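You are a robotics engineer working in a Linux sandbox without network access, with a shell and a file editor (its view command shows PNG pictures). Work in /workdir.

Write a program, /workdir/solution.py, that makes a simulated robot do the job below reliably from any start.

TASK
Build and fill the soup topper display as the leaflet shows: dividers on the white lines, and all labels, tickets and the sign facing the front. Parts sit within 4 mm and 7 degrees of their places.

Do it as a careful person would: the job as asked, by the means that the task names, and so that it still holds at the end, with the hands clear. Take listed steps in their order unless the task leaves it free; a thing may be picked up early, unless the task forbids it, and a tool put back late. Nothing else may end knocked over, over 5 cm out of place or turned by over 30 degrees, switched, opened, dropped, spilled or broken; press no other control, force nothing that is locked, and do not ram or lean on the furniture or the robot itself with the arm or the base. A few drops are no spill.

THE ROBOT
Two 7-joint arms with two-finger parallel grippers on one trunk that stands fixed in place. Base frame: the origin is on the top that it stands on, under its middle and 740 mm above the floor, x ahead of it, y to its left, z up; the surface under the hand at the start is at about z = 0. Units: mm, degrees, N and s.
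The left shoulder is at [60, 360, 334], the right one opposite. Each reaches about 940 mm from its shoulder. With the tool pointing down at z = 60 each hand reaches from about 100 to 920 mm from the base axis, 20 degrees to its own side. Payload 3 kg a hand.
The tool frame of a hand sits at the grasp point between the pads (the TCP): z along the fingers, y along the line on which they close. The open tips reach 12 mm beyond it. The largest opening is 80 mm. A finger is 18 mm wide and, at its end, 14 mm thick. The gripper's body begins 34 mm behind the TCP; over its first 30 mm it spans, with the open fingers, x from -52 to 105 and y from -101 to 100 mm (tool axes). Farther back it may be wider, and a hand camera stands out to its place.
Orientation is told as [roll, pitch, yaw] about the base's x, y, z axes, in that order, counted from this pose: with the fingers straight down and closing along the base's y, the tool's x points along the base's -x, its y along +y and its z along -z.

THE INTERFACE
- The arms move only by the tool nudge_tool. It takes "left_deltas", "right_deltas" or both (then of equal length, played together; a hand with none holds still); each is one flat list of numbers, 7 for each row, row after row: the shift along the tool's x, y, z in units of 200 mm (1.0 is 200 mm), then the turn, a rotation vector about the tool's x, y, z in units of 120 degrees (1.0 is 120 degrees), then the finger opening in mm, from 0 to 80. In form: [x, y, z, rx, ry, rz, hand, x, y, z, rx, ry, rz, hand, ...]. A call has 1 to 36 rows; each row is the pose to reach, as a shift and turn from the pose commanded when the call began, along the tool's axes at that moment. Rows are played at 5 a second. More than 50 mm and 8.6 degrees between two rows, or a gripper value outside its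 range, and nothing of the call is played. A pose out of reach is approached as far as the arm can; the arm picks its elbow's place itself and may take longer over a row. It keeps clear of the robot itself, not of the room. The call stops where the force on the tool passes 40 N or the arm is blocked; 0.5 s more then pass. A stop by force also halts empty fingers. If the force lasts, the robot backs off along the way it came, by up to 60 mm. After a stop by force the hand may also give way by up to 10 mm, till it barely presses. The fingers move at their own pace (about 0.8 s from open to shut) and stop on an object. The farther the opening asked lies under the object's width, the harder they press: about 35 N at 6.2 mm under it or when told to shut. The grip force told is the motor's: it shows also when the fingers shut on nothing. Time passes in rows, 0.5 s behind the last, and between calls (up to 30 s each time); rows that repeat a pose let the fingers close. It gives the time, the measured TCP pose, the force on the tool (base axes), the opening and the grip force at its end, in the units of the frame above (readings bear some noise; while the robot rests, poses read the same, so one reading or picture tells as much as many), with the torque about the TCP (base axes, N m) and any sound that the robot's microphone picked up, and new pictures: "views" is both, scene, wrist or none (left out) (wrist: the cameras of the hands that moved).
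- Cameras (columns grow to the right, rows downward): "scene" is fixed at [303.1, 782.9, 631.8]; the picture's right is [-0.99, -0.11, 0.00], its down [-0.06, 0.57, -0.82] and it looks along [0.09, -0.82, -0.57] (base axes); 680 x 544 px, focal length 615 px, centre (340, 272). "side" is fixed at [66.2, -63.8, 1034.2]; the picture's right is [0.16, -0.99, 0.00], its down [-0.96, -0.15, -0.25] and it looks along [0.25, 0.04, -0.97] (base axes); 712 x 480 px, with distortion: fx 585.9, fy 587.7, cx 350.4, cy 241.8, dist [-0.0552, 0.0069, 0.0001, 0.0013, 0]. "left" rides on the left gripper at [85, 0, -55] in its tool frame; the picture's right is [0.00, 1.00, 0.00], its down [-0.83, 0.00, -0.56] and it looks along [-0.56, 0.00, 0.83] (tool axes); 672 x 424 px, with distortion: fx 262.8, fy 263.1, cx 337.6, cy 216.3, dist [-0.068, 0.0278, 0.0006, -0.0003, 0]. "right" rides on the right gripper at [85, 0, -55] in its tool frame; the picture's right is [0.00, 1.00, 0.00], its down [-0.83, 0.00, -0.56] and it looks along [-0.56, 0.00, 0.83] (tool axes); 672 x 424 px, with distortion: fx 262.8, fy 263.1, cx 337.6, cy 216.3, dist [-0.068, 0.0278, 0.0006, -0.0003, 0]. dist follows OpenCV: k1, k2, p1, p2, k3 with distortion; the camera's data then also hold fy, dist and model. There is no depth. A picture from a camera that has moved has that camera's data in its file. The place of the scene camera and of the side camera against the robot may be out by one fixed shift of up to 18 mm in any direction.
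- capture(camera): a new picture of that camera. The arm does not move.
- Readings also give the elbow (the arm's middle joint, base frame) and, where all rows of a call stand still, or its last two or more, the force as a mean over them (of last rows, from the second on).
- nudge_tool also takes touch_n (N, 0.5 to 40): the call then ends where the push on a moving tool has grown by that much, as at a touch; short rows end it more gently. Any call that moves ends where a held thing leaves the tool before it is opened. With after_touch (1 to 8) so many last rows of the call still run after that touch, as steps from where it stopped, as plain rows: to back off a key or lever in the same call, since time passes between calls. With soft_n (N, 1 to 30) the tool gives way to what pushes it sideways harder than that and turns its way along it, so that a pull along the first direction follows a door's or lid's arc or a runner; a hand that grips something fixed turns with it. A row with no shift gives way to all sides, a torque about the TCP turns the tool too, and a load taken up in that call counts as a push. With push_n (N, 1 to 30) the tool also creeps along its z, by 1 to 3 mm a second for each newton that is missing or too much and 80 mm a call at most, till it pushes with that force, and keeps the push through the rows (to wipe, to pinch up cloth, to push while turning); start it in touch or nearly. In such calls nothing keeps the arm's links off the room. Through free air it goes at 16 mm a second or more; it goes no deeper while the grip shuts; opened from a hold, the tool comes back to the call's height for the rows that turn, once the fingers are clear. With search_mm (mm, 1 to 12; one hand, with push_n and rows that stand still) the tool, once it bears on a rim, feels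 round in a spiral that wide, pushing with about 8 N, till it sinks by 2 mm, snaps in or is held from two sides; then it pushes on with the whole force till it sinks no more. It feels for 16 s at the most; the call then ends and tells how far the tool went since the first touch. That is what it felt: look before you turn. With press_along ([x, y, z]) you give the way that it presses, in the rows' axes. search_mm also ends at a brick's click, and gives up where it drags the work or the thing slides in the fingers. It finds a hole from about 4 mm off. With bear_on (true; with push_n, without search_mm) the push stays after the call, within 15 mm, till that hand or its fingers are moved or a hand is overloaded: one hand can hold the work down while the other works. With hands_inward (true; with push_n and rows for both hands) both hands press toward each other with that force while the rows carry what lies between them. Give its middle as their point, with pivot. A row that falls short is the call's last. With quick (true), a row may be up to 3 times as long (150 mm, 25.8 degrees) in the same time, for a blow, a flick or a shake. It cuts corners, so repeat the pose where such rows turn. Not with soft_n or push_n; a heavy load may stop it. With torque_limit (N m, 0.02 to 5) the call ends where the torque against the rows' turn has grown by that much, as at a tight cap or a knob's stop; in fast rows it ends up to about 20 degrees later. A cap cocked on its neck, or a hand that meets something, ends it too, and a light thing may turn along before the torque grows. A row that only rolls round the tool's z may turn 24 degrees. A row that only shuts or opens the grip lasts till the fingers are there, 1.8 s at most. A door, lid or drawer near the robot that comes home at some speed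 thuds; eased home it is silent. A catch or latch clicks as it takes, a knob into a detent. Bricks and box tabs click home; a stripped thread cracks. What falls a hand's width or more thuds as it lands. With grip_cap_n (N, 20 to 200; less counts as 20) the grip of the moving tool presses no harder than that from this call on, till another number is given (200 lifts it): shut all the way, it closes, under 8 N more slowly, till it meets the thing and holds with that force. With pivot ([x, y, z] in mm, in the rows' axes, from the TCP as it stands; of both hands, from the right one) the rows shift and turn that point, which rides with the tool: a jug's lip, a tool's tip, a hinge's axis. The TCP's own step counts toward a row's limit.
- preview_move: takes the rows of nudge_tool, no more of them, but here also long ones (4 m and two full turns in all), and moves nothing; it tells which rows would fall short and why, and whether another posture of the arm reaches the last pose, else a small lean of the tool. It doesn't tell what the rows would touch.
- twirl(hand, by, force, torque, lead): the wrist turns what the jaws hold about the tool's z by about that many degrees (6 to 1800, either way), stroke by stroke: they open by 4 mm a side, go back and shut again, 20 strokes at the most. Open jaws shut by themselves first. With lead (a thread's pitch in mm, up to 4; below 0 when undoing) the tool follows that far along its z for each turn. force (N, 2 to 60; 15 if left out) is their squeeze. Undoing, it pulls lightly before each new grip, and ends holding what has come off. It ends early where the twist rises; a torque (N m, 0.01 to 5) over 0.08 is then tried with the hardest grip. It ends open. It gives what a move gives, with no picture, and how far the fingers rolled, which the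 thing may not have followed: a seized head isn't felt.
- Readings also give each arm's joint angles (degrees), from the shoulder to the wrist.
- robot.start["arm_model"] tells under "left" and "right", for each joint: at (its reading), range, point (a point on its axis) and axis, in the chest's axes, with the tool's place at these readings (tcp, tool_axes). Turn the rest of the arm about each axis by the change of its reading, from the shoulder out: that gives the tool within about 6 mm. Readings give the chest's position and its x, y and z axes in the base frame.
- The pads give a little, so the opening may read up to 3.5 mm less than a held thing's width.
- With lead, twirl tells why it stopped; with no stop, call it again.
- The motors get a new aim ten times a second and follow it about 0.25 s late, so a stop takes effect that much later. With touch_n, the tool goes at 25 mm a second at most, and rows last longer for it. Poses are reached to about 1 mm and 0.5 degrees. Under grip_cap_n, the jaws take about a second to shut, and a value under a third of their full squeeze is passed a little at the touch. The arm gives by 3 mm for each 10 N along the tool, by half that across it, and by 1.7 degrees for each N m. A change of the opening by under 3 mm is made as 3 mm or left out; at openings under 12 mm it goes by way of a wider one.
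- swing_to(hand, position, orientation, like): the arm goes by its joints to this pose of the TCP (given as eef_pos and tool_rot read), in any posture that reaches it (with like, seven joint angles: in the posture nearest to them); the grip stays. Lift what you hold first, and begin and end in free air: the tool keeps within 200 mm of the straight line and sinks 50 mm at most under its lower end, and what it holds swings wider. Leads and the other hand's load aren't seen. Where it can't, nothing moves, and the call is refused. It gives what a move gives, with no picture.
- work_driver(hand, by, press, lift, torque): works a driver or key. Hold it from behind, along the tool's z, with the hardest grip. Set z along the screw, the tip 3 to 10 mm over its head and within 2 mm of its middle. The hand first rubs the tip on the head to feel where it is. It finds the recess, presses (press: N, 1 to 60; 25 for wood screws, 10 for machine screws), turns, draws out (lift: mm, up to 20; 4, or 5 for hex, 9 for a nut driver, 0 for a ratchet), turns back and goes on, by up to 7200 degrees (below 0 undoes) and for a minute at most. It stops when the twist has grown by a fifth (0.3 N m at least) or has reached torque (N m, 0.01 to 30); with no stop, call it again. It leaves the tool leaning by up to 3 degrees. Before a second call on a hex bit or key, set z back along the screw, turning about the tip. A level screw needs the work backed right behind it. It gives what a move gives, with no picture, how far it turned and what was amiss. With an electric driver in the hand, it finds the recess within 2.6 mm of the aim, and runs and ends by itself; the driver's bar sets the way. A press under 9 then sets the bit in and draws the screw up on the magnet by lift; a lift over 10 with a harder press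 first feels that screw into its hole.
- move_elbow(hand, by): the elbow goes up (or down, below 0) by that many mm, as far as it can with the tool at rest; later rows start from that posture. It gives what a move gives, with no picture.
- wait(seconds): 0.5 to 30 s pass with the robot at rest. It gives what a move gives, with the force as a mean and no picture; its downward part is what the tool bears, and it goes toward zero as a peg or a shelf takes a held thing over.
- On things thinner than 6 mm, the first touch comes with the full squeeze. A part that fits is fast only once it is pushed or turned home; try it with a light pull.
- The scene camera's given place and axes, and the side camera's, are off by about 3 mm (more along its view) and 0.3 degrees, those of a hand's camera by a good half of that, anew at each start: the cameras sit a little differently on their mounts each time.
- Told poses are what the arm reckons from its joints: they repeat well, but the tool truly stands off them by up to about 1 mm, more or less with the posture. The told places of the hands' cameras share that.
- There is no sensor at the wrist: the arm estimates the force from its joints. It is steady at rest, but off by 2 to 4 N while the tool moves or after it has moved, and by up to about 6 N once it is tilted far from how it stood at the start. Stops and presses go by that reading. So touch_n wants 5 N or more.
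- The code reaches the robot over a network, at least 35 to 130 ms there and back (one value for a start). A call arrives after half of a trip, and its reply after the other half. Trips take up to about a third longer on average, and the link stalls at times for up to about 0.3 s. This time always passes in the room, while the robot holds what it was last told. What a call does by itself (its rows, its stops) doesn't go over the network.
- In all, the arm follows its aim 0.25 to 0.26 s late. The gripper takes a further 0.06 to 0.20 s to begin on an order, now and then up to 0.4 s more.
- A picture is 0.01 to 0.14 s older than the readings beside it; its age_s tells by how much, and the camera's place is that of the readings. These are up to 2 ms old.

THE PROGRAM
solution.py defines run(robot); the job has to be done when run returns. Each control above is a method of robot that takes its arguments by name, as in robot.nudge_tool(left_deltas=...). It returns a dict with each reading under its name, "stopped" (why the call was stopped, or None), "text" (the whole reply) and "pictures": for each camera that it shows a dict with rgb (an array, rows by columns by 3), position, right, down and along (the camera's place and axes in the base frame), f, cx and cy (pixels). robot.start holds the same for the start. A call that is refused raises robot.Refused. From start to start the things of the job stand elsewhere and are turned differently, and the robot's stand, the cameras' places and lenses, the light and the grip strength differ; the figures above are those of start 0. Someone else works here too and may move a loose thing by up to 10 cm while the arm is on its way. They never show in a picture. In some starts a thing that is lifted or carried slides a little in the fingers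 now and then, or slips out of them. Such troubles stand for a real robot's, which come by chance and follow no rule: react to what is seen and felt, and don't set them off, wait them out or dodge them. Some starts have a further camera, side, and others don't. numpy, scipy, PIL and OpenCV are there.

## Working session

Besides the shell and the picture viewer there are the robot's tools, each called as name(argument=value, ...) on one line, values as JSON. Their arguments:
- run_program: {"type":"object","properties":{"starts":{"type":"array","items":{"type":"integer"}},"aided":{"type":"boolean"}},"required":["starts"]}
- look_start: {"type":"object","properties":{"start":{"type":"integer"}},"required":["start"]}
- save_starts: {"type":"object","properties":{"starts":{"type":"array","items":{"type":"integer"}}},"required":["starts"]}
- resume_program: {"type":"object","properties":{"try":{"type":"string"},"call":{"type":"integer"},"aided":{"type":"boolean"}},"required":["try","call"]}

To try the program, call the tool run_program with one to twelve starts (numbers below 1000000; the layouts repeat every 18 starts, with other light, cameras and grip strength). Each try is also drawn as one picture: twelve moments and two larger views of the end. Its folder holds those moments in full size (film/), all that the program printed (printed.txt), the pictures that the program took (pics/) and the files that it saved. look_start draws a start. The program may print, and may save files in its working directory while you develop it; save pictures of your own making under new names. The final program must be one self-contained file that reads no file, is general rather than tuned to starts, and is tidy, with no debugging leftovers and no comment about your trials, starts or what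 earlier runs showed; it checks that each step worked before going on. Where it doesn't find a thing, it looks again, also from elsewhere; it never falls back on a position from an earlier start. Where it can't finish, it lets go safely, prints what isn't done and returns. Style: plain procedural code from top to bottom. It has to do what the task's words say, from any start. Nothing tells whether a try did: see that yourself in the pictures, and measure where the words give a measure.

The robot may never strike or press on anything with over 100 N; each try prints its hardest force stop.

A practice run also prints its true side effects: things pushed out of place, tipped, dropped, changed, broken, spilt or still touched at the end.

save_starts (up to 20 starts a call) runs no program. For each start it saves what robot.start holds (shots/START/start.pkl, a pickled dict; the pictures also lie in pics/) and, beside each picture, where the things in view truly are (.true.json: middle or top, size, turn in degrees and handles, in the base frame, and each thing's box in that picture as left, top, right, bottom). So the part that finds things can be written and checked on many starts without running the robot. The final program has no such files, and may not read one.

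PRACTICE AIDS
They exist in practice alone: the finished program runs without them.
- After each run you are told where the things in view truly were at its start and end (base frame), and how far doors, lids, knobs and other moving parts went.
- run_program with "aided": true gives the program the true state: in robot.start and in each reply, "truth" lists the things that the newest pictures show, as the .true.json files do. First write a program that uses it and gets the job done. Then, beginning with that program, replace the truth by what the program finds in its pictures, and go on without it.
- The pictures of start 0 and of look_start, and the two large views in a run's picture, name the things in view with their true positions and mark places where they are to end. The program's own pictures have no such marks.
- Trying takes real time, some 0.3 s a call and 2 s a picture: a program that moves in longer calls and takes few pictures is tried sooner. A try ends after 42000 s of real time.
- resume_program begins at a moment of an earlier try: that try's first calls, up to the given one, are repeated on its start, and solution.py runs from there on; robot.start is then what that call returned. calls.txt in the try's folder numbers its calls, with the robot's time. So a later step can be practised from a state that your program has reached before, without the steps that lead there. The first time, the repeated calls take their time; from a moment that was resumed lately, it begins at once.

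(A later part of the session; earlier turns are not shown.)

```bash
cd /workdir && cat dev/p4*.py
```

```text
# ---------------------------------------------------------------- seeing

STANDING = (25, 25, 0.8, 0.2, 0.2, 20)  # how far x, y, z and the three angles may be from the guess
LEANING = (10, 10, 0.8, 2.0, 2.0, 6)
FILL = {"wood": 15, "dark": 11, "paper": 31}  # pixels: print and small parts are closed over


def grey_of(rgb):
    """The colour that grey has in a picture, which is mostly bench."""
    pixels = rgb[::4, ::4].reshape(-1, 3) + 1.0
    return np.median(pixels / pixels.mean(1, keepdims=True), 0)


def finger_solids(opening):
    """The parts of the hand that its camera sees."""
    inner = opening / 2
    return [box((-x, x), (side * (inner + y0), side * (inner + y1)), zs, step=100)
            for x, y0, y1, zs in ((10, 0, 15, (-9, 12.5)), (11, 3, 22, (-22, -8)), (12, 8, 30, (-40, -20)))
            for side in (1, -1)] + [box((-16, 16), (-100, 100), (-70, -34), step=100)]


def told_camera(picture):
    camera = frame(picture["position"])
    camera[:3, :3] = Rotation.from_matrix(np.c_[picture["right"], picture["down"], picture["along"]]).as_matrix()
    return camera


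def make_view(cell, hand, picture):
    told, opening = told_camera(picture), cell.readings[hand + "_grip_width"]
    grey = cell.grey.setdefault(hand, grey_of(picture["rgb"]))
    return Record(
        hand=hand, rgb=picture["rgb"], gain=np.float32(1 / (grey * np.median(picture["rgb"][::4, ::4]))),
        told=told, camera=told @ cell.correction[hand], tool=told @ np.linalg.inv(cell.mount[hand]),
        lens=(picture["f"], picture.get("fy", picture["f"]), picture["cx"] - 0.5, picture["cy"] - 0.5),
        dist=picture.get("dist", (0,) * 5), opening=opening, fingers=finger_solids(opening), evidence={})


def look(cell, hand):
    return make_view(cell, hand, cell.robot.capture(camera=hand)["pictures"][hand])


def project(view, points, camera=None):
    """Pixels of points in the base frame; points behind the camera land far outside."""
    camera = view.camera if camera is None else camera
    local = (points - camera[:3, 3]) @ camera[:3, :3]
    depth = np.maximum(local[..., 2], 1e-3)
    x, y = np.clip(local[..., 0] / depth, -3, 3), np.clip(local[..., 1] / depth, -3, 3)
    (fx, fy, cx, cy), (k1, k2, p1, p2, k3) = view.lens, view.dist
    r = x * x + y * y
    scale = np.maximum(1 + r * (k1 + r * (k2 + r * k3)), 0.7)
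    x, y = x * scale + 2 * p1 * x * y + p2 * (r + 2 * x * x), y * scale + p1 * (r + 2 * y * y) + 2 * p2 * x * y
    return np.stack([fx * x + cx, fy * y + cy], -1)


def sample(image, pixels, method=cv2.INTER_LINEAR):
    pixels = np.asarray(pixels, np.float32)
    return cv2.remap(image, pixels[..., 0], pixels[..., 1], method)


def evidence(view, colour):
    """For each pixel, from 0 to 1: how much it looks like the colour."""
    if colour not in view.evidence:
        rgb = cv2.GaussianBlur(view.rgb * view.gain, (0, 0), 2.0 if colour == "paper" else 0.8)
        hue, saturation, value = cv2.split(cv2.cvtColor(rgb, cv2.COLOR_RGB2HSV))
        if colour in HUES:
            middle, leeway, least = HUES[colour]
            terms = [(leeway - np.abs(wrap(hue - middle))) / 4, (saturation - least) / 0.1, (value - 0.12) / 0.08]
        elif colour == "paper":
            warmth = (rgb[..., 0] - rgb[..., 2]) / (value + 0.01)
            terms = [(warmth - 0.035) / 0.03, (0.16 - saturation) / 0.05, (value - 0.7) / 0.2]
        elif colour == "dark":
            around = cv2.morphologyEx(value, cv2.MORPH_CLOSE, np.ones((45, 45)))
            terms = [(0.72 - value / (around + 0.01)) / 0.2, (0.85 - value) / 0.2, (0.25 - saturation) / 0.1]
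        else:
            around = cv2.blur(rgb[..., 2], (81, 81))
            terms = [(rgb[..., 2] / (around + 0.01) - 1.12) / 0.15, (0.22 - saturation) / 0.1]
        found = np.uint8(255 * np.prod(np.clip(np.array(terms) + 0.5, 0, 1), 0))
        filled = cv2.getStructuringElement(cv2.MORPH_ELLIPSE, (FILL.get(colour, 1),) * 2)
        view.evidence[colour] = cv2.morphologyEx(found, cv2.MORPH_CLOSE, filled)
    return view.evidence[colour] / np.float32(255)


def open_area(cell, view, thing, place):
    """1 where the picture can tell about a thing at that place, 0 where something else is in the way."""
    area = np.ones(view.rgb.shape[:2], np.float32)
    area[-24:] = 0
    eye = view.camera[:3, 3]
    covers = [(view.fingers, view.tool)]
    for other in others(cell, thing, cell.base, cell.block, cell.leaflet):
        nearer = np.linalg.norm(apply(other.pose, other.kind.middle) - eye) < np.linalg.norm(place - eye)
        if nearer or other.kind.colour == thing.kind.colour or other.on is thing:
            covers.append((other.kind.solids, other.pose))
    for solids, pose in covers:
        for solid in solids:
            corners = apply(pose, solid.corners)
            if np.min((corners - eye) @ view.camera[:3, 2]) > 5:
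                hull = cv2.convexHull(np.int32(np.round(project(view, corners))))
                cv2.fillConvexPoly(area, hull, 0)
                cv2.polylines(area, [hull], True, 0, 3)
    return area


def coverage(views, images, kind, poses, count=600):
    """For each pose, the sum of the images over the pixels that the thing's colour would cover."""
    spots = kind.spots[:count]
    turned = poses[:, :3, :3].transpose(0, 2, 1)
    points, normals = spots[:, :3] @ turned + poses[:, None, :3, 3], spots[:, 3:6] @ turned
    total = np.zeros(len(poses))
    for view, image in zip(views, images):
        rays = view.camera[:3, 3] - points
        facing = np.maximum((rays * normals).sum(-1), 0) / np.linalg.norm(rays, axis=-1) ** 3
        total += (sample(image, project(view, points)) * facing) @ spots[:, 6] * view.lens[0] ** 2
    return total * len(kind.spots) / len(spots)


def votes(cell, views, thing, place):
    """Images that are 1 on the thing's colour, -1 beside it, and 0 where nothing can be told."""
    return [(2 * evidence(view, thing.kind.colour) - 1) * open_area(cell, view, thing, place) for view in views]


def colour_match(cell, views, thing, pose):
    """The share of the thing's pixels that have its colour, and how many pixels can be seen."""
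    areas = [open_area(cell, view, thing, apply(pose, thing.kind.middle)) for view in views]
    found = [evidence(view, thing.kind.colour) * area for view, area in zip(views, areas)]
    seen = coverage(views, areas, thing.kind, pose[None])[0]
    return coverage(views, found, thing.kind, pose[None])[0] / max(seen, 1.0), seen


def climb(views, images, kind, pose, anchor, steps, rounds=3):
    """Shift and turn a pose about the anchor's axes, in ever finer steps, to the best coverage."""
    moves = grid(*[(0, -step, step) if step else (0,) for step in steps])
    for _ in range(rounds):
        for _ in range(8):
            shifts = frame(moves[:, :3], moves[:, 3:])
            poses = anchor @ shifts @ np.linalg.inv(anchor) @ pose
            scores = coverage(views, images, kind, poses)
            best = int(np.argmax(scores))
            pose, anchor = poses[best], anchor @ shifts[best]
            if best == 0:
                break
        moves = moves / 2
    return scores[best], pose


def best_turn(views, images, kind, pose):
    """The best of all turns of a thing about the vertical, each shifted to where it fits best."""
    for step in (max(8, kind.size.max() / 10), 3):
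        centre = frame(apply(pose, kind.middle))
        moves = grid((0, -step, step), (0, -step, step), (0,), (0,), (0,), np.arange(0, 360, 15))
        poses = centre @ frame(moves[:, :3], moves[:, 3:]) @ np.linalg.inv(centre) @ pose
        pose = poses[np.argmax(coverage(views, images, kind, poses))]
        score, pose = climb(views, images, kind, pose, frame(apply(pose, kind.middle)), (step, step, 0, 0, 0, 8), 2)
    return score, pose


def tumble(views, images, kind, pose, rounds):
    """Shift and turn a pose at random about every axis, ever less, to the best coverage."""
    chance, sizes = np.random.default_rng(1), np.array([4.0, 4, 5, 10, 10, 10])
    for _ in range(rounds):
        moves = chance.normal(size=(40, 6)) * sizes * np.linspace(0, 1.3, 40)[:, None]
        centre = frame(apply(pose, kind.heart))
        poses = centre @ frame(moves[:, :3], moves[:, 3:]) @ np.linalg.inv(centre) @ pose
        scores = coverage(views, images, kind, poses, 200)
        pose, sizes = poses[np.argmax(scores)], sizes * 0.93
    return scores.max(), pose


def likely_places(cell, views, thing, height, region, count):
    """The places in a region (least and most x and y) where the thing's colour gathers."""
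    xs, ys = np.arange(*region[0], 5.0), np.arange(*region[1], 5.0)
    points = grid(xs, ys, (height,)).reshape(len(xs), len(ys), 3)
    found, seen = 0, 0
    for view in views:
        area, pixels = open_area(cell, view, thing, view.camera[:3, 3]), project(view, points)
        found = found + sample(evidence(view, thing.kind.colour) * area, pixels)
        seen = seen + sample(area, pixels)
    share = cv2.GaussianBlur(np.float32(found / (seen + 0.5)), (0, 0), np.median(thing.kind.size) / 20)
    peaks = np.argwhere((share >= cv2.dilate(share, np.ones((7, 7)))) & (share > 0.08))
    return [points[i, j] for i, j in sorted(peaks, key=lambda p: -share[p[0], p[1]])[:count]]


def hidden(eye, points, solids, pose, grow):
    """Which points lie behind one of the solids, as seen from the eye."""
    eye, rays = (eye - pose[:3, 3]) @ pose[:3, :3], (points - eye) @ pose[:3, :3]
    covered = np.zeros(len(points), bool)
    for solid in solids:
        normals = solid.planes[:, :3]
        rate = rays @ normals.T
        rate[np.abs(rate) < 1e-9] = 1e-9
        reach = (solid.planes[:, 3] + grow - normals @ eye) / rate
        covered |= np.where(rate < 0, reach, 0).max(1) < np.minimum(np.where(rate > 0, reach, 1).min(1), 1)
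    return covered


def in_sight(cell, view, thing, points):
    """Which points of a thing are in the picture, with nothing else before them."""
    height, width = view.rgb.shape[:2]
    pixels = project(view, points)
    keep = (pixels > 6).all(1) & (pixels < (width - 6, height - 8)).all(1)
    covers = [(view.fingers, view.tool, 0.5)] + [(other.kind.solids, other.pose, 1.2) for other in others(cell, thing)]
    for solids, place, grow in covers:
        keep[keep] = ~hidden(view.camera[:3, 3], points[keep], solids, place, grow)
    return keep


def print_misfit(cell, views, thing, pose):
    """By how much the ink on a thing's front and back differs from the ink that this pose would show."""
    (x0, x1, y0, y1, z0, z1), error, total = thing.kind.bounds[0], 0.0, 50.0
    across, up = grid(np.linspace(-0.42, 0.42, 22), np.linspace(0.04, 0.96, 40)).T
    for side, patches in zip((-1, 1), thing.kind.prints):
        points = apply(pose, np.c_[np.full(len(up), side * x1), across * (y1 - y0), z0 + up * (z1 - z0)])
        wanted = np.zeros(len(up))
        for half, low, high, density in patches:
            wanted[(np.abs(across) < half) & (up > low) & (up < high)] = density
        for view in views:
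            ray = view.camera[:3, 3] - points.mean(0)
            facing = side * pose[:3, 0] @ unit(ray)
            keep = in_sight(cell, view, thing, points)
            if facing > 0.25 and (keep & (wanted == 0)).sum() > 60:
                colours = sample(view.rgb * view.gain, project(view, points[keep])[None])[0]
                plain = np.median(colours[wanted[keep] == 0], 0)
                ink = np.clip(1.5 * np.abs(colours - plain).sum(1) / (plain.sum() + 0.3), 0, 1)
                weight = (facing * 200 / np.linalg.norm(ray)) ** 2
                error += weight * np.sum((ink - wanted[keep]) ** 2 - (ink - ink.mean()) ** 2)
                total += weight * keep.sum()
    return error / total


def outline(cell, view, thing, pose):
    """The edge points of a thing that the view can show, each with its lit side to the left.

    Of a held thing, which is close to the camera, the creases between its faces count too."""
    edges, eye = thing.kind.edges.copy(), view.camera[:3, 3]
    points = apply(pose, edges[:, :3])
    rays = unit(eye - points) @ pose[:3, :3]
    first = ((edges[:, 6:9] * rays).sum(1) > 0.02) & (edges[:, 12] > 0)
    second = ((edges[:, 9:12] * rays).sum(1) > 0.02) & (edges[:, 13] > 0)
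    crease = first & second & ((edges[:, 6:9] * edges[:, 9:12]).sum(1) < 0.5) & (thing.hand == view.hand)
    upper = edges[:, 9:12] @ pose[2, :3] > edges[:, 6:9] @ pose[2, :3]
    edges[np.where(crease, upper, second), 3:6] *= -1
    keep = (first != second) | crease
    keep[keep] = ~hidden(eye, points[keep], thing.kind.solids, pose, -0.5)
    keep[keep] = in_sight(cell, view, thing, points[keep])
    return edges[keep]


def edge_normals(view, edges, pose):
    points = apply(pose, edges[:, :3])
    pixels = project(view, points)
    along = unit(project(view, points + 0.1 * edges[:, 3:6] @ pose[:3, :3].T) - pixels)
    return pixels, along, np.c_[-along[:, 1], along[:, 0]]


def edge_slopes(view, edges, pose, offsets):
    """How steeply the tint falls off at each offset, in steps of half a pixel, across each edge point."""
    pixels, along, normal = edge_normals(view, edges, pose)
    lines = pixels[:, None] + normal[:, None] * offsets[None, :, None]
    image = view.rgb * view.gain
    profile = sum(sample(image, lines + k * along[:, None], cv2.INTER_CUBIC) for k in (-1, 0, 1)) / 3
    return pixels, normal, -2 * gaussian_filter1d((profile * edges[:, None, 14:17]).sum(-1), 1.2, axis=1, order=1)


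def edge_weights(slope):
    """From 0 to 1: how much of an edge a slope is; one that is darker on its lit side counts half."""
    return np.clip(slope / 0.1, 0, 1) + np.clip(-slope / 0.2, 0, 0.5)


def find_edges(view, edges, pose, reach, either=False):
    """Search across each edge point; gives the pixels found, the normals there and their weights.

    With either, edges that are darker on their lit side are found too."""
    offsets = np.arange(-reach - 2.5, reach + 2.51, 0.5)
    pixels, normal, slope = edge_slopes(view, edges, pose, offsets)
    size = np.maximum(slope, -0.5 * slope) if either else slope
    peaks = np.where(size >= maximum_filter1d(size, 3, axis=1), size, 0)
    best = (peaks * np.exp(-0.5 * (offsets / reach) ** 2))[:, 4:-4].argmax(1) + 4
    rows = np.arange(len(edges))
    before, peak, after = size[rows, best - 1], peaks[rows, best], size[rows, best + 1]
    offset = offsets[best] + np.clip(0.25 * (before - after) / np.minimum(before - 2 * peak + after, -1e-6), -0.3, 0.3)
    return pixels + normal * offset[:, None], normal, np.where(peak > 0.025, edge_weights(slope[rows, best]), 0)


def fit(cell, views, thing, guess, spread, anchor=None, reaches=(6, 4, 2.5, 1.5, 1.5), start=np.zeros(6)):
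    """Fit a thing's edges to the pictures; gives its pose and the share of its edges that were found.

    spread tells how far it may be from the guess, along and about the axes of the anchor.
    A seventh unknown is by how many pixels blur makes the lit faces swell."""
    anchor = frame(guess[:3, 3]) if anchor is None else anchor
    local = np.linalg.inv(anchor) @ guess
    state, prior, support = np.r_[start, 0.0], 1 / np.square([*spread, 0.5]), 0.0
    for k, reach in enumerate(reaches):
        trials = state[:6] + np.r_[np.zeros((1, 6)), 0.01 * np.eye(6)]
        trials = anchor @ frame(trials[:, :3], trials[:, 3:]) @ local
        if k % 2 == 0:
            outlines = [(view, outline(cell, view, thing, trials[0])) for view in views]
            outlines = [(view, edges) for view, edges in outlines if len(edges)]
        if sum(len(edges) for _, edges in outlines) < 6:
            return guess, 0.0
        errors, weights = [], []
        for view, edges in outlines:
            pixels, normal, weight = find_edges(view, edges, trials[0], reach, thing.hand == view.hand)
            errors.append([((project(view, apply(trial, edges[:, :3])) - pixels) * normal).sum(1) for trial in trials])
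            weights.append(weight)
        errors, weights = np.hstack(errors), np.concatenate(weights)
        slopes = np.c_[(errors[1:] - errors[0]).T / 0.01, np.ones(len(weights))]
        errors, step = errors[0] + state[6], np.zeros(7)
        for scale in (reach, reach / 2, reach / 4, reach / 4):
            trust = weights / (1 + ((errors + slopes @ step) / scale) ** 2) / 0.5 ** 2
            step = -np.linalg.solve(slopes.T * trust @ slopes + np.diag(prior), slopes.T * trust @ errors + prior * state)
        state += step
        worth = np.concatenate([edges[:, 17] for _, edges in outlines])
        support = (worth * np.minimum(1.2 * weights, 1)) @ (np.abs(errors + slopes @ step) < 1) / worth.sum()
    fit.swell = state[6]  #dev
    return anchor @ frame(state[:3], state[3:6]) @ local, support


def best_shifts(cell, view, thing, guess, anchor, axes):
    """For a grid of shifts and turns about the anchor's axes: how well the edges then meet the picture's."""
    edges, offsets, moves = outline(cell, view, thing, guess), np.arange(-60, 60.1, 0.5), grid(*axes)
    if len(edges) < 6:
        return moves[:1]
    pixels, normal, slope = edge_slopes(view, edges, guess, offsets)
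    strength = gaussian_filter1d(edge_weights(slope), 2.5, axis=1) * edges[:, 17:18]
    poses = anchor @ frame(moves[:, :3], moves[:, 3:]) @ np.linalg.inv(anchor) @ guess
    moved = project(view, edges[:, :3] @ poses[:, :3, :3].transpose(0, 2, 1) + poses[:, None, :3, 3])
    index = np.clip(np.round(2 * (((moved - pixels) * normal).sum(-1) - offsets[0])), 0, len(offsets) - 1)
    scores = strength[np.arange(len(edges)), index.astype(int)].sum(1)
    best = []
    for _ in range(3):
        best.append(moves[np.argmax(scores)])
        scores[np.linalg.norm(moves - best[-1], axis=1) < 3] = 0
    return best


def search(cell, views, thing, region, count):
    """The upright pose on the bench that explains the pictures best."""
    best = (0.0, None)
    height = np.average(thing.kind.spots[:, 2], weights=thing.kind.spots[:, 6])
    for place in likely_places(cell, views, thing, height, region, count):
        images, pose = votes(cell, views, thing, place), frame((*place[:2], 0))
        if thing.kind is LEAFLET:
            found = climb(views, images, thing.kind, pose, frame(place), (30, 30, 0, 0, 0, 6), 4)
        else:
            found = best_turn(views, images, thing.kind, pose)
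        best = max(best, found, key=lambda pair: pair[0])
    return best[1]


def search_all_ways(cell, views, thing, region, guesses):
    """The few poses, standing, lying or leaning, in which a thing covers its colour in the pictures best."""
    kind, starts = thing.kind, list(guesses)
    turns = np.tile(np.eye(4), (500, 1, 1))
    turns[:, :3, :3] = Rotation.random(500, 2).as_matrix()
    turns = turns @ frame(-kind.heart)
    for height in (5, 20, 35, 55, 80, 110):
        for place in likely_places(cell, views, thing, height, region, 2):
            poses = frame(place) @ turns
            scores = coverage(views, votes(cell, views, thing, place), kind, poses, 100)
            starts += list(poses[np.argsort(-scores)[:2]])
    for rounds, count in ((8, 8), (30, 3)):
        found = [tumble(views, votes(cell, views, thing, apply(pose, kind.heart)), kind, pose, rounds)
                 for pose in starts]
        starts = [pose for score, pose in sorted(found, key=lambda pair: -pair[0])[:count] if score > 0]
    return starts
```

```bash
cd /workdir && cat dev/p6*.py
```

```text
# ---------------------------------------------------------------- finding the things

SURVEY = {"left": [(430, 280, 400, 0, 30, 0), (420, 190, 380, 0, 10, -90)],
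          "right": [(430, -280, 400, 0, 30, 0), (420, -200, 380, 0, 15, 90), (450, -250, 370, 0, 10, 170)]}
SECOND_SURVEY = {"left": [(480, 200, 420, 0, 20, -140), (430, 120, 420, 0, 35, -30)],
                 "right": [(430, -120, 420, 0, 35, 30), (430, -300, 400, 0, 20, -70)]}
FLIPS = frame(angles=[(0, 0, 0), (0, 0, 180), (180, 0, 0), (0, 180, 0)])


def bench(cell):
    """Least and most x and y of the bench that the base stands on."""
    x, y = cell.bench_middle
    return (max(x + FRONT_EDGE, 0), x + BACK_WALL), (y + RIGHT_WALL, y + LEFT_EDGE)


def around(cell, point, reach):
    return [(max(low, middle - reach), min(high, middle + reach)) for middle, (low, high) in zip(point, bench(cell))]


def first_look(cell, stations):
    """Pictures from high above, taken before anything is known of the bench."""
    views = []
    for hand in SIDE:
        for station in stations[hand]:
            if move(cell, hand, [np.array(station, float)]):
                views.append(look(cell, hand))
        move(cell, hand, [np.array([450, 340 * SIDE[hand], 420, 0, 0, 0], float)])
        calibrate(cell, hand, [view for view in views if view.hand == hand])
    return views


def calibrate(cell, hand, views):
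    """Find how the hand's camera truly sits, from where its pictures show the finger pads."""
    found = []
    for view in views:
        pads = new_thing("pads", Record(edges=pad_edges(view.opening), solids=[]))
        bare = Record(**{**vars(view), "fingers": [], "camera": view.told})
        pose, support = fit(cell, [bare], pads, view.tool, (3, 3, 4, 0.01, 0.01, 0.3), view.told, (14, 7, 3, 2, 1.5))
        change = np.linalg.inv(view.told) @ view.tool @ np.linalg.inv(pose) @ view.told
        log("  pads", hand, np.round(vec(change), 2).tolist(), "%.2f" % support)  #dev
        if support > 0.4:
            found.append(np.r_[change[:3, 3], Rotation.from_matrix(change[:3, :3]).as_rotvec(degrees=True)])
    if found:
        cell.correction[hand] = frame(*np.median(found, 0).reshape(2, 3))
    for view in views:
        view.camera = view.told @ cell.correction[hand]


def fit_base(cell, views, guess, spread=STANDING):
    pose, support = fit(cell, views, cell.base, guess, spread, reaches=(3, 2, 1.5))
    if support < 0.55:
        known, cell.base.pose = cell.base.pose, None
        rough = fit(cell, views, new_thing("plate", PLATE), guess, STANDING, reaches=(14, 9, 5, 3))[0]
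        cell.base.pose = known
        return max((pose, support), fit(cell, views, cell.base, rough, spread, reaches=(3, 2, 1.5)),
                   key=lambda pair: pair[1])
    return pose, support


def find_base(cell, views):
    plate = new_thing("plate", PLATE)
    rough = search(cell, views, plate, ((120, 700), (-400, 400)), count=3)
    if rough is None or colour_match(cell, views, plate, rough)[0] < 0.6:
        return None
    turns = [rough @ frame(angles=(0, 0, turn)) for turn in (0, 90, 180, 270)]
    return level(max((fit_base(cell, views, turn) for turn in turns), key=lambda pair: pair[1])[0])


def find_block(cell, views):
    rough = search(cell, views, cell.block, bench(cell), count=2)
    if rough is None or colour_match(cell, views, cell.block, rough)[0] < 0.6:
        return None
    pose = level(fit(cell, views, cell.block, rough, STANDING, reaches=(10, 6, 4, 2.5, 2))[0])
    ways = pose @ FLIPS[:2]
    if cell.block.last_pose is not None:
        return min(ways, key=lambda way: gap(way, cell.block.last_pose)[1])
    sign = new_thing("sign", SIGN)
    return max(ways, key=lambda way: colour_match(cell, views, sign, way @ STAND)[0])


def find_leaflet(cell, views):
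    rough = search(cell, views, cell.leaflet, bench(cell), count=3)
    if rough is None or colour_match(cell, views, cell.leaflet, rough)[0] < 0.6:
        return None
    return level(fit(cell, views, cell.leaflet, rough, STANDING, reaches=(20, 14, 8, 4, 3))[0])


def find_furniture(cell, views):
    """Look in the pictures for the base, the leaflet and the block; True if none is lost any more."""
    for thing, finder in ((cell.base, find_base), (cell.leaflet, find_leaflet), (cell.block, find_block)):
        if thing.pose is None:
            pose = finder(cell, views)
            if pose is None:
                return False
            put(cell, thing, pose)
            log("  found", thing.name, pose[:3, 3], yaw(pose))  #dev
        if cell.bench_middle is None:
            cell.bench_middle = cell.base.pose[:2, 3].copy()
    return True


def stock_block(cell, views):
    """Note the parts that stand in the block's holders; the tickets are told by their colours."""
    parts = [(new_thing("divider", DIVIDER), place) for place in RAILS] + [(new_thing("sign", SIGN), STAND)]
    tickets = [new_thing(colour + " ticket", kind) for colour, kind in TICKETS.items()]
    matches = [[colour_match(cell, views, ticket, cell.block.pose @ holder)[0] for holder in HOLDERS]
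               for ticket in tickets]
    parts += [(tickets[i], HOLDERS[j]) for i, j in zip(*linear_sum_assignment(matches, maximize=True))]
    log("  tickets", np.round(matches, 2).tolist())  #dev
    for thing, place in parts:
        thing.on, thing.place = cell.block, place
        put(cell, thing, cell.block.pose @ place)
        cell.things.append(thing)


def find_standing(cell, views, thing):
    """Look in the pictures for a product that stands somewhere on the bench."""
    pose = search(cell, views, thing, bench(cell), count=3)
    match, seen = (0, 0) if pose is None else colour_match(cell, views, thing, pose)
    if match > 0.65 and seen > 80:
        thing.views = list(views)
        put(cell, thing, level(fit(cell, views, thing, pose, STANDING, reaches=(3, 2, 2))[0]))
        log("  found", thing.name, pose[:3, 3], yaw(pose), "match %.2f" % match, int(seen), err(cell, thing, thing.pose))  #dev


def take_stock(cell):
    """Find everything at the start; False if the base, the leaflet or the block is not to be seen."""
    views = []
    for stations in (SURVEY, SECOND_SURVEY):
        views += first_look(cell, stations)
        if find_furniture(cell, views):
            if not any(thing.on is cell.block for thing in cell.things):
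                stock_block(cell, views)
            for thing in cell.things:
                if thing.pose is None:
                    find_standing(cell, views, thing)
            if all(thing.pose is not None for thing in cell.things):
                break
    return cell.block.pose is not None


def view_from(cell, target, bearing):
    """A close picture of a point by the working hand, which looks along the bearing; or None."""
    hand = cell.working
    for pitch, distance in ((-12, 250), (10, 250), (35, 290)):
        turned = frame(angles=(0, pitch, bearing)) @ DOWN
        tool = frame(target - apply(turned @ cell.mount[hand], (0, 0, distance))) @ turned
        if strain(cell, hand, tool) < np.inf:
            with suppress(NoWay):
                travel(cell, hand, station_of(cell, hand, tool), onward=[])
                return look(cell, hand)
    return None


def look_around(cell, target, bearings, count):
    """Pictures of a point from the first few bearings that can be reached, by either hand."""
    views = {}
    for hand in (cell.working, OTHER[cell.working]):
        for bearing in bearings:
            if len(views) < count and bearing not in views:
                take_over(cell, hand)
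                view = view_from(cell, target, bearing)
                if view is not None:
                    views[bearing] = view
    return list(views.values())


def survey(cell):
    """Pictures of the whole bench."""
    views = []
    for hand in SIDE:
        take_over(cell, hand)
        for station in SURVEY[hand] + SECOND_SURVEY[hand]:
            with suppress(NoWay):
                travel(cell, hand, station)
                views.append(look(cell, hand))
    return views


def find_anyhow(cell, views, thing, region):
    """The pose, standing, lying or leaning, that explains the pictures best; or None."""
    kind, scene, best, least = thing.kind, obstacles(cell, thing), None, 0.9
    heart, seats = frame(kind.heart), [seat_pose(seat) for seat in fixed_seats(cell, thing)]
    guesses = [pose for pose in (thing.last_pose, *seats) if pose is not None]
    for rough in search_all_ways(cell, views, thing, region, guesses):
        for guess in rough @ heart @ FLIPS @ np.linalg.inv(heart):
            pose, support = fit(cell, views, thing, guess, (6, 6, 6, 8, 8, 8), guess @ heart, (8, 5, 3, 2, 1.5, 1.5))
            match, seen = colour_match(cell, views, thing, pose)
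            score = support + match * min(1, seen / 300) - 4 * print_misfit(cell, views, thing, pose)
            score += 0.02 * pose[2, 2] + 0.03 * min(0, load_room(scene, kind, pose) + 3)
            log("    might be", apply(pose, kind.middle), "up", pose[2, :3], "support %.2f match %.2f %d print %.3f score %.2f" % (support, match, seen, print_misfit(cell, views, thing, pose), score), err(cell, thing, pose))  #dev
            if score > least:
                best, least = pose, score
    return best


def find_nearby(cell, thing, target):
    """Look for a lost part or product from close by; True if it is found."""
    for _ in range(3):
        views = look_around(cell, np.r_[target[:2], 20], (0, 100, -100, 180, 50, -50, 140, -140), 4)
        for view in views:
            check_around(cell, view)
        pose = find_anyhow(cell, views, thing, around(cell, target, 190)) if views else None
        if pose is None:
            return False
        target, looked_at = apply(pose, thing.kind.heart), target
        if np.linalg.norm((target - looked_at)[:2]) < 60:
            break
    put(cell, thing, pose)
    thing.views = views
    for carrier in (cell.base, cell.block):
        place = np.linalg.inv(carrier.pose) @ straightened(pose)
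        if is_upright(pose) and place[2, 3] > 5 and (np.abs(place[:2, 3]) < carrier.kind.size[:2] / 2).all():
            thing.on, thing.place = carrier, place
    log("  refound", thing.name, apply(pose, thing.kind.middle), "up", pose[2, :3], thing.on and thing.on.name, err(cell, thing, pose))  #dev
    return True


def find_lost(cell):
    """Find again whatever is lost: first near where it was, then on the whole bench."""
    if any(thing.pose is None and not thing.kind.grips for thing in cell.things):
        if not find_furniture(cell, survey(cell)):
            raise Setback("the base or the block is not to be seen")
    for thing in cell.things:
        if thing.pose is None:
            if thing.last_pose is None or not find_nearby(cell, thing, apply(thing.last_pose, thing.kind.heart)):
                rough = find_anyhow(cell, survey(cell), thing, bench(cell))
                if rough is None or not find_nearby(cell, thing, apply(rough, thing.kind.heart)):
                    raise Setback("the " + thing.name + " is not to be seen")


def check_around(cell, view, *but):
    """Notice products on the bench that are no longer where they were; True if all are."""
    unchanged = True
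    for thing in others(cell, *but):
        if is_product(thing) and thing.on is None and thing.hand is None:
            match, seen = colour_match(cell, [view], thing, thing.pose)
            if match < 0.5 and seen > 300:
                log("  not there any more:", thing.name, thing.pose[:3, 3], round(match, 2), int(seen))  #dev
                lose(thing)
                unchanged = False
    return unchanged


def seat_spread(thing):
    """How a thing can be off its seat: along its slot, and leaning across it."""
    if thing.kind is DIVIDER:
        return (10, 0.7, 0.7, 2.5, 1, 0.7)
    if is_product(thing):
        return (4, 3, 0.7, 0.7, 0.7, 10)
    return (0.7, 1.5, 0.7, 0.5, 3, 1.5)


def locate_carrier(cell, view, carrier):
    """Measure the base or the block, which may have been pushed; gives its pose."""
    guess = level(carrier.pose)
    if carrier is cell.base:
        pose, support = fit_base(cell, [view], guess, (10, 10, 0.5, 0.1, 0.1, 5))
    else:
        pose, support = fit(cell, [view], carrier, guess, (10, 10, 0.3, 0.03, 0.03, 5))
    log("   ", carrier.name, pose[:3, 3], round(yaw(pose), 2), "support", "%.2f swell %.2f" % (support, fit.swell))  #dev
    if support < 0.4:
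        carrier.pose = None
        raise Setback("the " + carrier.name + " is not where it was")
    put(cell, carrier, pose)
    return pose


def locate(cell, views, thing):
    """Measure a thing from close by. If it has a carrier, that has been measured in the same pictures."""
    if thing.on is not None:
        guess = thing.on.pose @ thing.place
        pose, support = fit(cell, views, thing, guess, seat_spread(thing), guess, (8, 5, 3, 2, 1.5))
    elif is_upright(thing.pose) and is_product(thing):
        if colour_match(cell, views, thing, thing.pose)[0] < 0.5:
            thing.views = []
        thing.views = thing.views[-8:] + views
        images = votes(cell, thing.views, thing, apply(thing.pose, thing.kind.middle))
        guess = best_turn(thing.views, images, thing.kind, level(thing.pose))[1]
        pose, support = fit(cell, views, thing, guess, (25, 25, 0.05, 0.03, 0.03, 20))
    else:
        pose, support = fit(cell, views, thing, thing.pose, (3, 3, 0.5, 1, 1, 3), frame(apply(thing.pose, thing.kind.heart)))
    log("   ", thing.name, pose[:3, 3], yaw(pose), "support", round(support, 2), err(cell, thing, pose))  #dev
    if support < 0.4:
        lose(thing)
        raise Setback("the " + thing.name + " is not where it was")
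    put(cell, thing, pose)


def look_at(cell, hand, thing):
    """Take a picture from where the hand is, and measure a thing in it; False if something else has moved."""
    view = look(cell, hand)
    unchanged = check_around(cell, view, thing)
    if thing.on is not None:
        locate_carrier(cell, view, thing.on)
    locate(cell, [view], thing)
    return unchanged


def inspect(cell):
    """Measure all that stands on the base, from its front right and its front left."""
    views = look_around(cell, apply(cell.base.pose, (0, 0, 45)), (40, -40, 20, -20, 65, -65), 2)
    poses = [locate_carrier(cell, view, cell.base) for view in views]
    for view, pose in zip(views, poses):
        check_around(cell, view)
        view.camera = cell.base.pose @ np.linalg.inv(pose) @ view.camera
    for thing in others(cell):
        if thing.on is cell.base and sum(len(outline(cell, view, thing, thing.pose)) for view in views) > 30:
            locate(cell, views, thing)


def locate_load(cell, view, thing):
    """Measure how a thing sits in the fingers; True if the picture clearly tells that it has slid."""
    guess, spin = view.tool @ thing.in_tool, 12 if thing.kind is BOTTLE else 0.05
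    pose, support = fit(cell, [view], thing, guess, (0.05, 0.05, 0.05, 0.05, 0.05, spin), view.tool, (4, 3, 2, 1.5))
    steps, spread = np.arange(-9, 9.1), (3, 0.5, 3, 0.4, 3, spin)
    starts = best_shifts(cell, view, thing, pose, view.tool, (steps, [0], steps, [0], steps, [0]))
    moved, better = max((fit(cell, [view], thing, pose, spread, view.tool, (3, 2, 1.5), start) for start in starts),
                        key=lambda pair: pair[1] - 0.005 * sum(gap(pair[0], pose)))
    edges = outline(cell, view, thing, pose)
    pixels, _, normals = edge_normals(view, edges, pose)
    across = np.abs(((project(view, apply(moved, edges[:, :3])) - pixels) * normals).sum(1))
    slid = better > max(0.4, support + 0.03) and np.mean(across > 3.5) > 0.15
    log("    held", thing.name, "%.2f %.2f" % (support, better), vec(np.linalg.inv(view.tool) @ moved @ np.linalg.inv(thing.in_tool)), "px", np.percentile(across, 85) if len(across) else 0, "SLID" * int(slid), err(cell, thing, pose), err(cell, thing, moved) * int(slid))  #dev
    put(cell, thing, moved if slid else pose)
    thing.in_tool = np.linalg.inv(view.tool) @ thing.pose
    return slid
```

```bash
cd /workdir && cat dev/p7*.py
```

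```text
# ---------------------------------------------------------------- choosing a hand and a grip

RELEASE = 9.0  # how much wider than a thing the fingers open to let it go
WIDE = 26.0  # and to take it from the other hand


def strain(cell, hand, tool):
    """How awkward a tool pose is for an arm; infinite where it is not worth trying."""
    if tool[2, 2] > -0.45 or tool[2, 0] < -0.75:
        return np.inf
    roll, pitch, turn = station_of(cell, hand, tool)[3:]
    out = apply(tool, (0, 0, -190)) - cell.shoulder[hand]
    near, far = np.linalg.norm(out[:2]), np.linalg.norm(out)
    twist = abs(turn - np.degrees(np.arctan2(out[1], out[0])) + SIDE[hand] * 45)
    if near < 245 or far > 790 or twist > 172:
        return np.inf
    lean = 0.7 * (max(pitch, -2 * pitch) + abs(roll))
    return lean + max(0, 295 - near) + max(0, far - 700) * 0.4 + max(0, twist - 140)


def holds(thing):
    """The grips by which a thing can be taken as it stands or lies."""
    if is_upright(thing.pose):
        return thing.kind.grips
    pose, found = straightened(thing.pose), []
    cloud = apply(pose, thing.kind.cloud)
    for point, axis, width in thing.kind.pinches:
        point, axis = apply(pose, point), pose[:3, :3] @ axis
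        if abs(axis[2]) > 0.75:
            continue
        up = unit((0, 0, 1) - axis * axis[2])
        heights = ((cloud - point) @ up)[np.abs((cloud - point) @ np.cross(axis, up)) < 9]
        for side, pitch in grid((1, -1), (0, 20, -20, 30, -30, 40, -40, 50, 60)):
            tool = from_axes(point, side * axis, -up) @ frame(angles=(0, pitch, 0))
            reach = 12 * -(tool[:3, 2] @ up) + 9 * abs(tool[:3, 0] @ up)
            rise = max(0, heights.min() + reach + 1.5)
            if rise - reach < heights.max() - 1:
                found.append(Record(pose=np.linalg.inv(pose) @ frame(rise * up) @ tool, width=width, spare=12.0,
                                    cost=rise + 30 * abs(axis[2]), sink=3.5 * (rise > 4)))
    return found


def free_height(scene, kind, pose):
    """How far a thing has to go straight up from a pose to be clear of all around it."""
    return next((height for height in range(12, 170, 3) if load_room(scene, kind, raised(pose, height)) > 6), None)


def way_in(cell, hand, tool, height):
    """The stations around a tool pose: drawn back, just above it, there, and lifted by the height."""
    above = frame(24 * unit((0, 0, 1) - tool[:3, 1] * tool[2, 1])) @ tool
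    return [station_of(cell, hand, pose) for pose in (above @ frame((0, 0, -41)), above, tool, raised(tool, height + 12))]


def room_along(cell, scene, hand, stations, opening):
    return np.min([hand_room(cell, scene, hand, tool_at(station), opening)
                   for station in [stations[0], *between(stations[:3], 13, 7), *between(stations[2:], 13, 7)]], 0)


def takes(cell, things):
    """Every hand and grip that might take up one of the things."""
    found = []
    for thing in things:
        pose = straightened(thing.pose)
        for grip in holds(thing):
            for hand in SIDE:
                cost = strain(cell, hand, pose @ grip.pose) + grip.cost + 15 * (hand != cell.working)
                if cost < np.inf:
                    found.append(Record(thing=thing, hand=hand, grip=grip, cost=cost))
    return sorted(found, key=lambda take: take.cost)


def plan_for(cell, take, seat, next_grip=None):
    leave = seat_pose(seat) @ take.grip.pose
    cost = take.cost + seat.cost + strain(cell, take.hand, leave) + 5 * (leave[0, 0] + 1)
    return Record(thing=take.thing, hand=take.hand, grip=take.grip, seat=seat, next_grip=next_grip, cost=cost)


def direct_plans(cell, things, seats):
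    """The plans in which one hand takes one of the things to one of the seats."""
    return [plan_for(cell, take, seat) for take in takes(cell, things) for seat in seats]


def meetings(cell, hand, hold, grip):
    """Seats in the air where two hands with these grips lean away from each other."""
    first, second = hold.pose[:3, 2], grip.pose[:3, 2]
    middle = (hold.pose[:3, 3] + grip.pose[:3, 3]) / 2
    vee = from_axes(middle, SIDE[hand] * unit(second - first), -unit(first + second))
    seats = []
    for x, z, tilt, turn in grid((400, 480), (220, 300), (0, -12, 12), (0, -30, 30, -60, 60)):
        pose = frame((x, 0, z), (tilt, 0, turn)) @ np.linalg.inv(vee)
        seats.append(new_seat(None, pose, strain(cell, OTHER[hand], pose @ grip.pose) + abs(turn) / 6))
    return seats


def passing_plans(cell, thing, seats):
    """The plans in which one hand takes a thing up and passes it to the other, for one of the seats."""
    plans, count = [], 0
    for take in takes(cell, [thing]):
        trial = plan_for(cell, take, new_seat(None, raised(straightened(thing.pose), 150)))
        lay_out(cell, trial)
        if trial.blockers:
            continue
        grips = []
        for grip in thing.kind.grips:
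            if abs(grip.pose[:3, 2] @ take.grip.pose[:3, 2]) < 0.55 and grip.pose[2, 2] < -0.45:
                cost = min(strain(cell, OTHER[take.hand], seat_pose(seat) @ grip.pose) + seat.cost for seat in seats)
                if cost < np.inf and fits_hand(thing.kind, grip):
                    grips.append((cost + grip.cost / 3, grip))
        clear = ((cost, grip) for cost, grip in sorted(grips, key=lambda pair: pair[0])
                 if hands_clear(take.grip.pose, take.grip.width + RELEASE, grip.pose, min(80, grip.width + WIDE)))
        for cost, grip in islice(clear, 3):
            for seat in meetings(cell, take.hand, take.grip, grip):
                seat.cost += cost
                plans.append(plan_for(cell, take, seat, grip))
            count += 1
        if count > 15:
            break
    return plans


def fits_hand(kind, grip):
    """Whether the open hand has room round the thing itself."""
    return box_distance(apply(np.linalg.inv(grip.pose), kind.cloud), hand_bounds(grip.width + grip.spare)).min() > 2


def lay_out(cell, plan):
    """Work out a plan's ways in and out, and what stands in them."""
    thing, grip, hand, goal = plan.thing, plan.grip, plan.hand, seat_pose(plan.seat)
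    pose, rest = straightened(thing.pose), obstacles(cell, thing)
    plan.lift, drop = free_height(rest, thing.kind, pose), free_height(rest, thing.kind, goal)
    plan.blockers, plan.room = [None], -1
    if plan.lift and drop and fits_hand(thing.kind, grip):
        plan.take = way_in(cell, hand, pose @ grip.pose, plan.lift)
        plan.leave = way_in(cell, hand, goal @ grip.pose, drop)
        room = np.minimum(room_along(cell, rest, hand, plan.take, grip.width + grip.spare),
                          room_along(cell, rest, hand, plan.leave, grip.width + RELEASE))
        plan.blockers, plan.room = [[*rest.things, None][k] for k in np.flatnonzero(room < 0)], room.min()


def workable(cell, plan):
    """Whether the arms can do the whole of a plan from where they are."""
    hand, grip, other = plan.hand, plan.grip, OTHER[plan.hand]
    load = (plan.thing.kind, np.linalg.inv(grip.pose))
    carry = route(cell, obstacles(cell, plan.thing), hand, plan.take[3], plan.leave[3], grip.width, load)
    if carry is None:
        return False
    take_over(cell, hand)
    if plan.next_grip is not None:
        there = plan.seat.place @ plan.next_grip.pose
        stations = [station_of(cell, other, there @ frame((0, 0, -back))) for back in (50, 0)]
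        room = room_at(cell, obstacles(cell, plan.thing), other, stations[1], 80)
        if room < 10 or not in_reach(cell, other, stations):
            return False
    cell.opening[hand] = min(80.0, grip.width + grip.spare)
    come = way_to(cell, hand, plan.take[0])
    return come is not None and in_reach(cell, hand, come + plan.take[1:] + carry + plan.leave[2::-1])


def choose(cell, plans):
    """The best plan that can be done now, else None, and the loose products that spoil the best other one."""
    clear, blockers, tried = [], None, 0
    plans = sorted((plan for plan in plans if plan.cost < np.inf), key=lambda plan: plan.cost)[:250]
    for k, plan in enumerate(plans):
        lay_out(cell, plan)
        if not plan.blockers:
            plan.cost += 2 * max(0, 6 - plan.room)
            clear.append(plan)
        elif blockers is None and all(one and is_product(one) and one.on is None for one in plan.blockers):
            blockers = plan.blockers
        clear.sort(key=lambda one: one.cost)
        while clear and tried < 30 and (k + 1 == len(plans) or clear[0].cost <= plans[k + 1].cost):
            best, tried = clear.pop(0), tried + 1
            log("  try", best.thing.name, best.hand, best.take[2], best.leave[2], "width", best.grip.width, "cost", best.cost, "room", best.room)  #dev
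            if workable(cell, best):
                return best, None
    return None, blockers


def free_spots(cell, thing, attitude=np.eye(4), cost=0.0):
    """Seats on the open bench, for a thing that is turned as the attitude tells."""
    (_, back), (right, left) = bench(cell)
    spots = grid(np.arange(180, back - 130, 25), np.arange(right + 130, left - 130, 25))
    scene = obstacles(cell, thing)
    room = cKDTree(scene.points[scene.points[:, 2] < 200, :2]).query(spots)[0]
    from_base = np.abs((spots - cell.base.pose[:2, 3]) @ cell.base.pose[:2, :2])
    feet = np.array([np.linalg.norm(spots - shoulder[:2], axis=1) for shoulder in cell.shoulder.values()])
    costs = cost + np.linalg.norm(spots - thing.pose[:2, 3], axis=1) / 15 + np.maximum(0, 115 - room)
    costs += np.maximum(0, 310 - feet.min(0)) / 3
    cloud = thing.kind.cloud @ attitude[:3, :3].T
    resting = frame((*-cloud[:, :2].mean(0), -cloud[:, 2].min())) @ frame(-attitude[:3, 3]) @ attitude
    radius = np.linalg.norm(cloud[:, :2] - cloud[:, :2].mean(0), axis=1).max()
    costs[(room < radius + 25) | ((from_base[:, 0] < 235) & (from_base[:, 1] < 215))] = np.inf
    chosen = []
    while len(chosen) < 32 and costs.min() < np.inf:
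        best = np.argmin(costs)
        chosen += [new_seat(None, frame((*spots[best], 0), (0, 0, turn)) @ resting, costs[best] + abs(turn) / 8)
                   for turn in range(-135, 181, 45)]
        costs[np.linalg.norm(spots - spots[best], axis=1) < 70] = np.inf
    return chosen


def fixed_seats(cell, thing):
    """The free slots and holders of the base and the block that take a part, either way round."""
    if thing.kind is DIVIDER:
        on_base, on_block = frame([(0, y, FLOOR) for y in LINES]), RAILS
    elif thing.kind is SIGN:
        on_base, on_block = [frame((SIGN_X, 0, FLOOR))], [STAND]
    elif is_product(thing):
        return []
    else:
        on_base, on_block = frame([(TICKET_X, y, FLOOR) for y in LANES.values()]), HOLDERS
    seats = [new_seat(carrier, place @ FLIPS[turned], 20 * turned * (thing.kind is not DIVIDER))
             for carrier, places in ((cell.base, on_base), (cell.block, on_block)) for place in places for turned in (0, 1)]
    scene = obstacles(cell, thing, cell.base, cell.block)
    return [seat for seat in seats if load_room(scene, thing.kind, seat_pose(seat)) > 1]


def resting_places(cell, thing):
    """Where a thing can stand and wait, other than where it stands now."""
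    seats = free_spots(cell, thing) if is_product(thing) else fixed_seats(cell, thing)
    if thing.hand is None and is_upright(thing.pose):
        return [seat for seat in seats if gap(seat_pose(seat), thing.pose)[0] > 15]
    return seats
```

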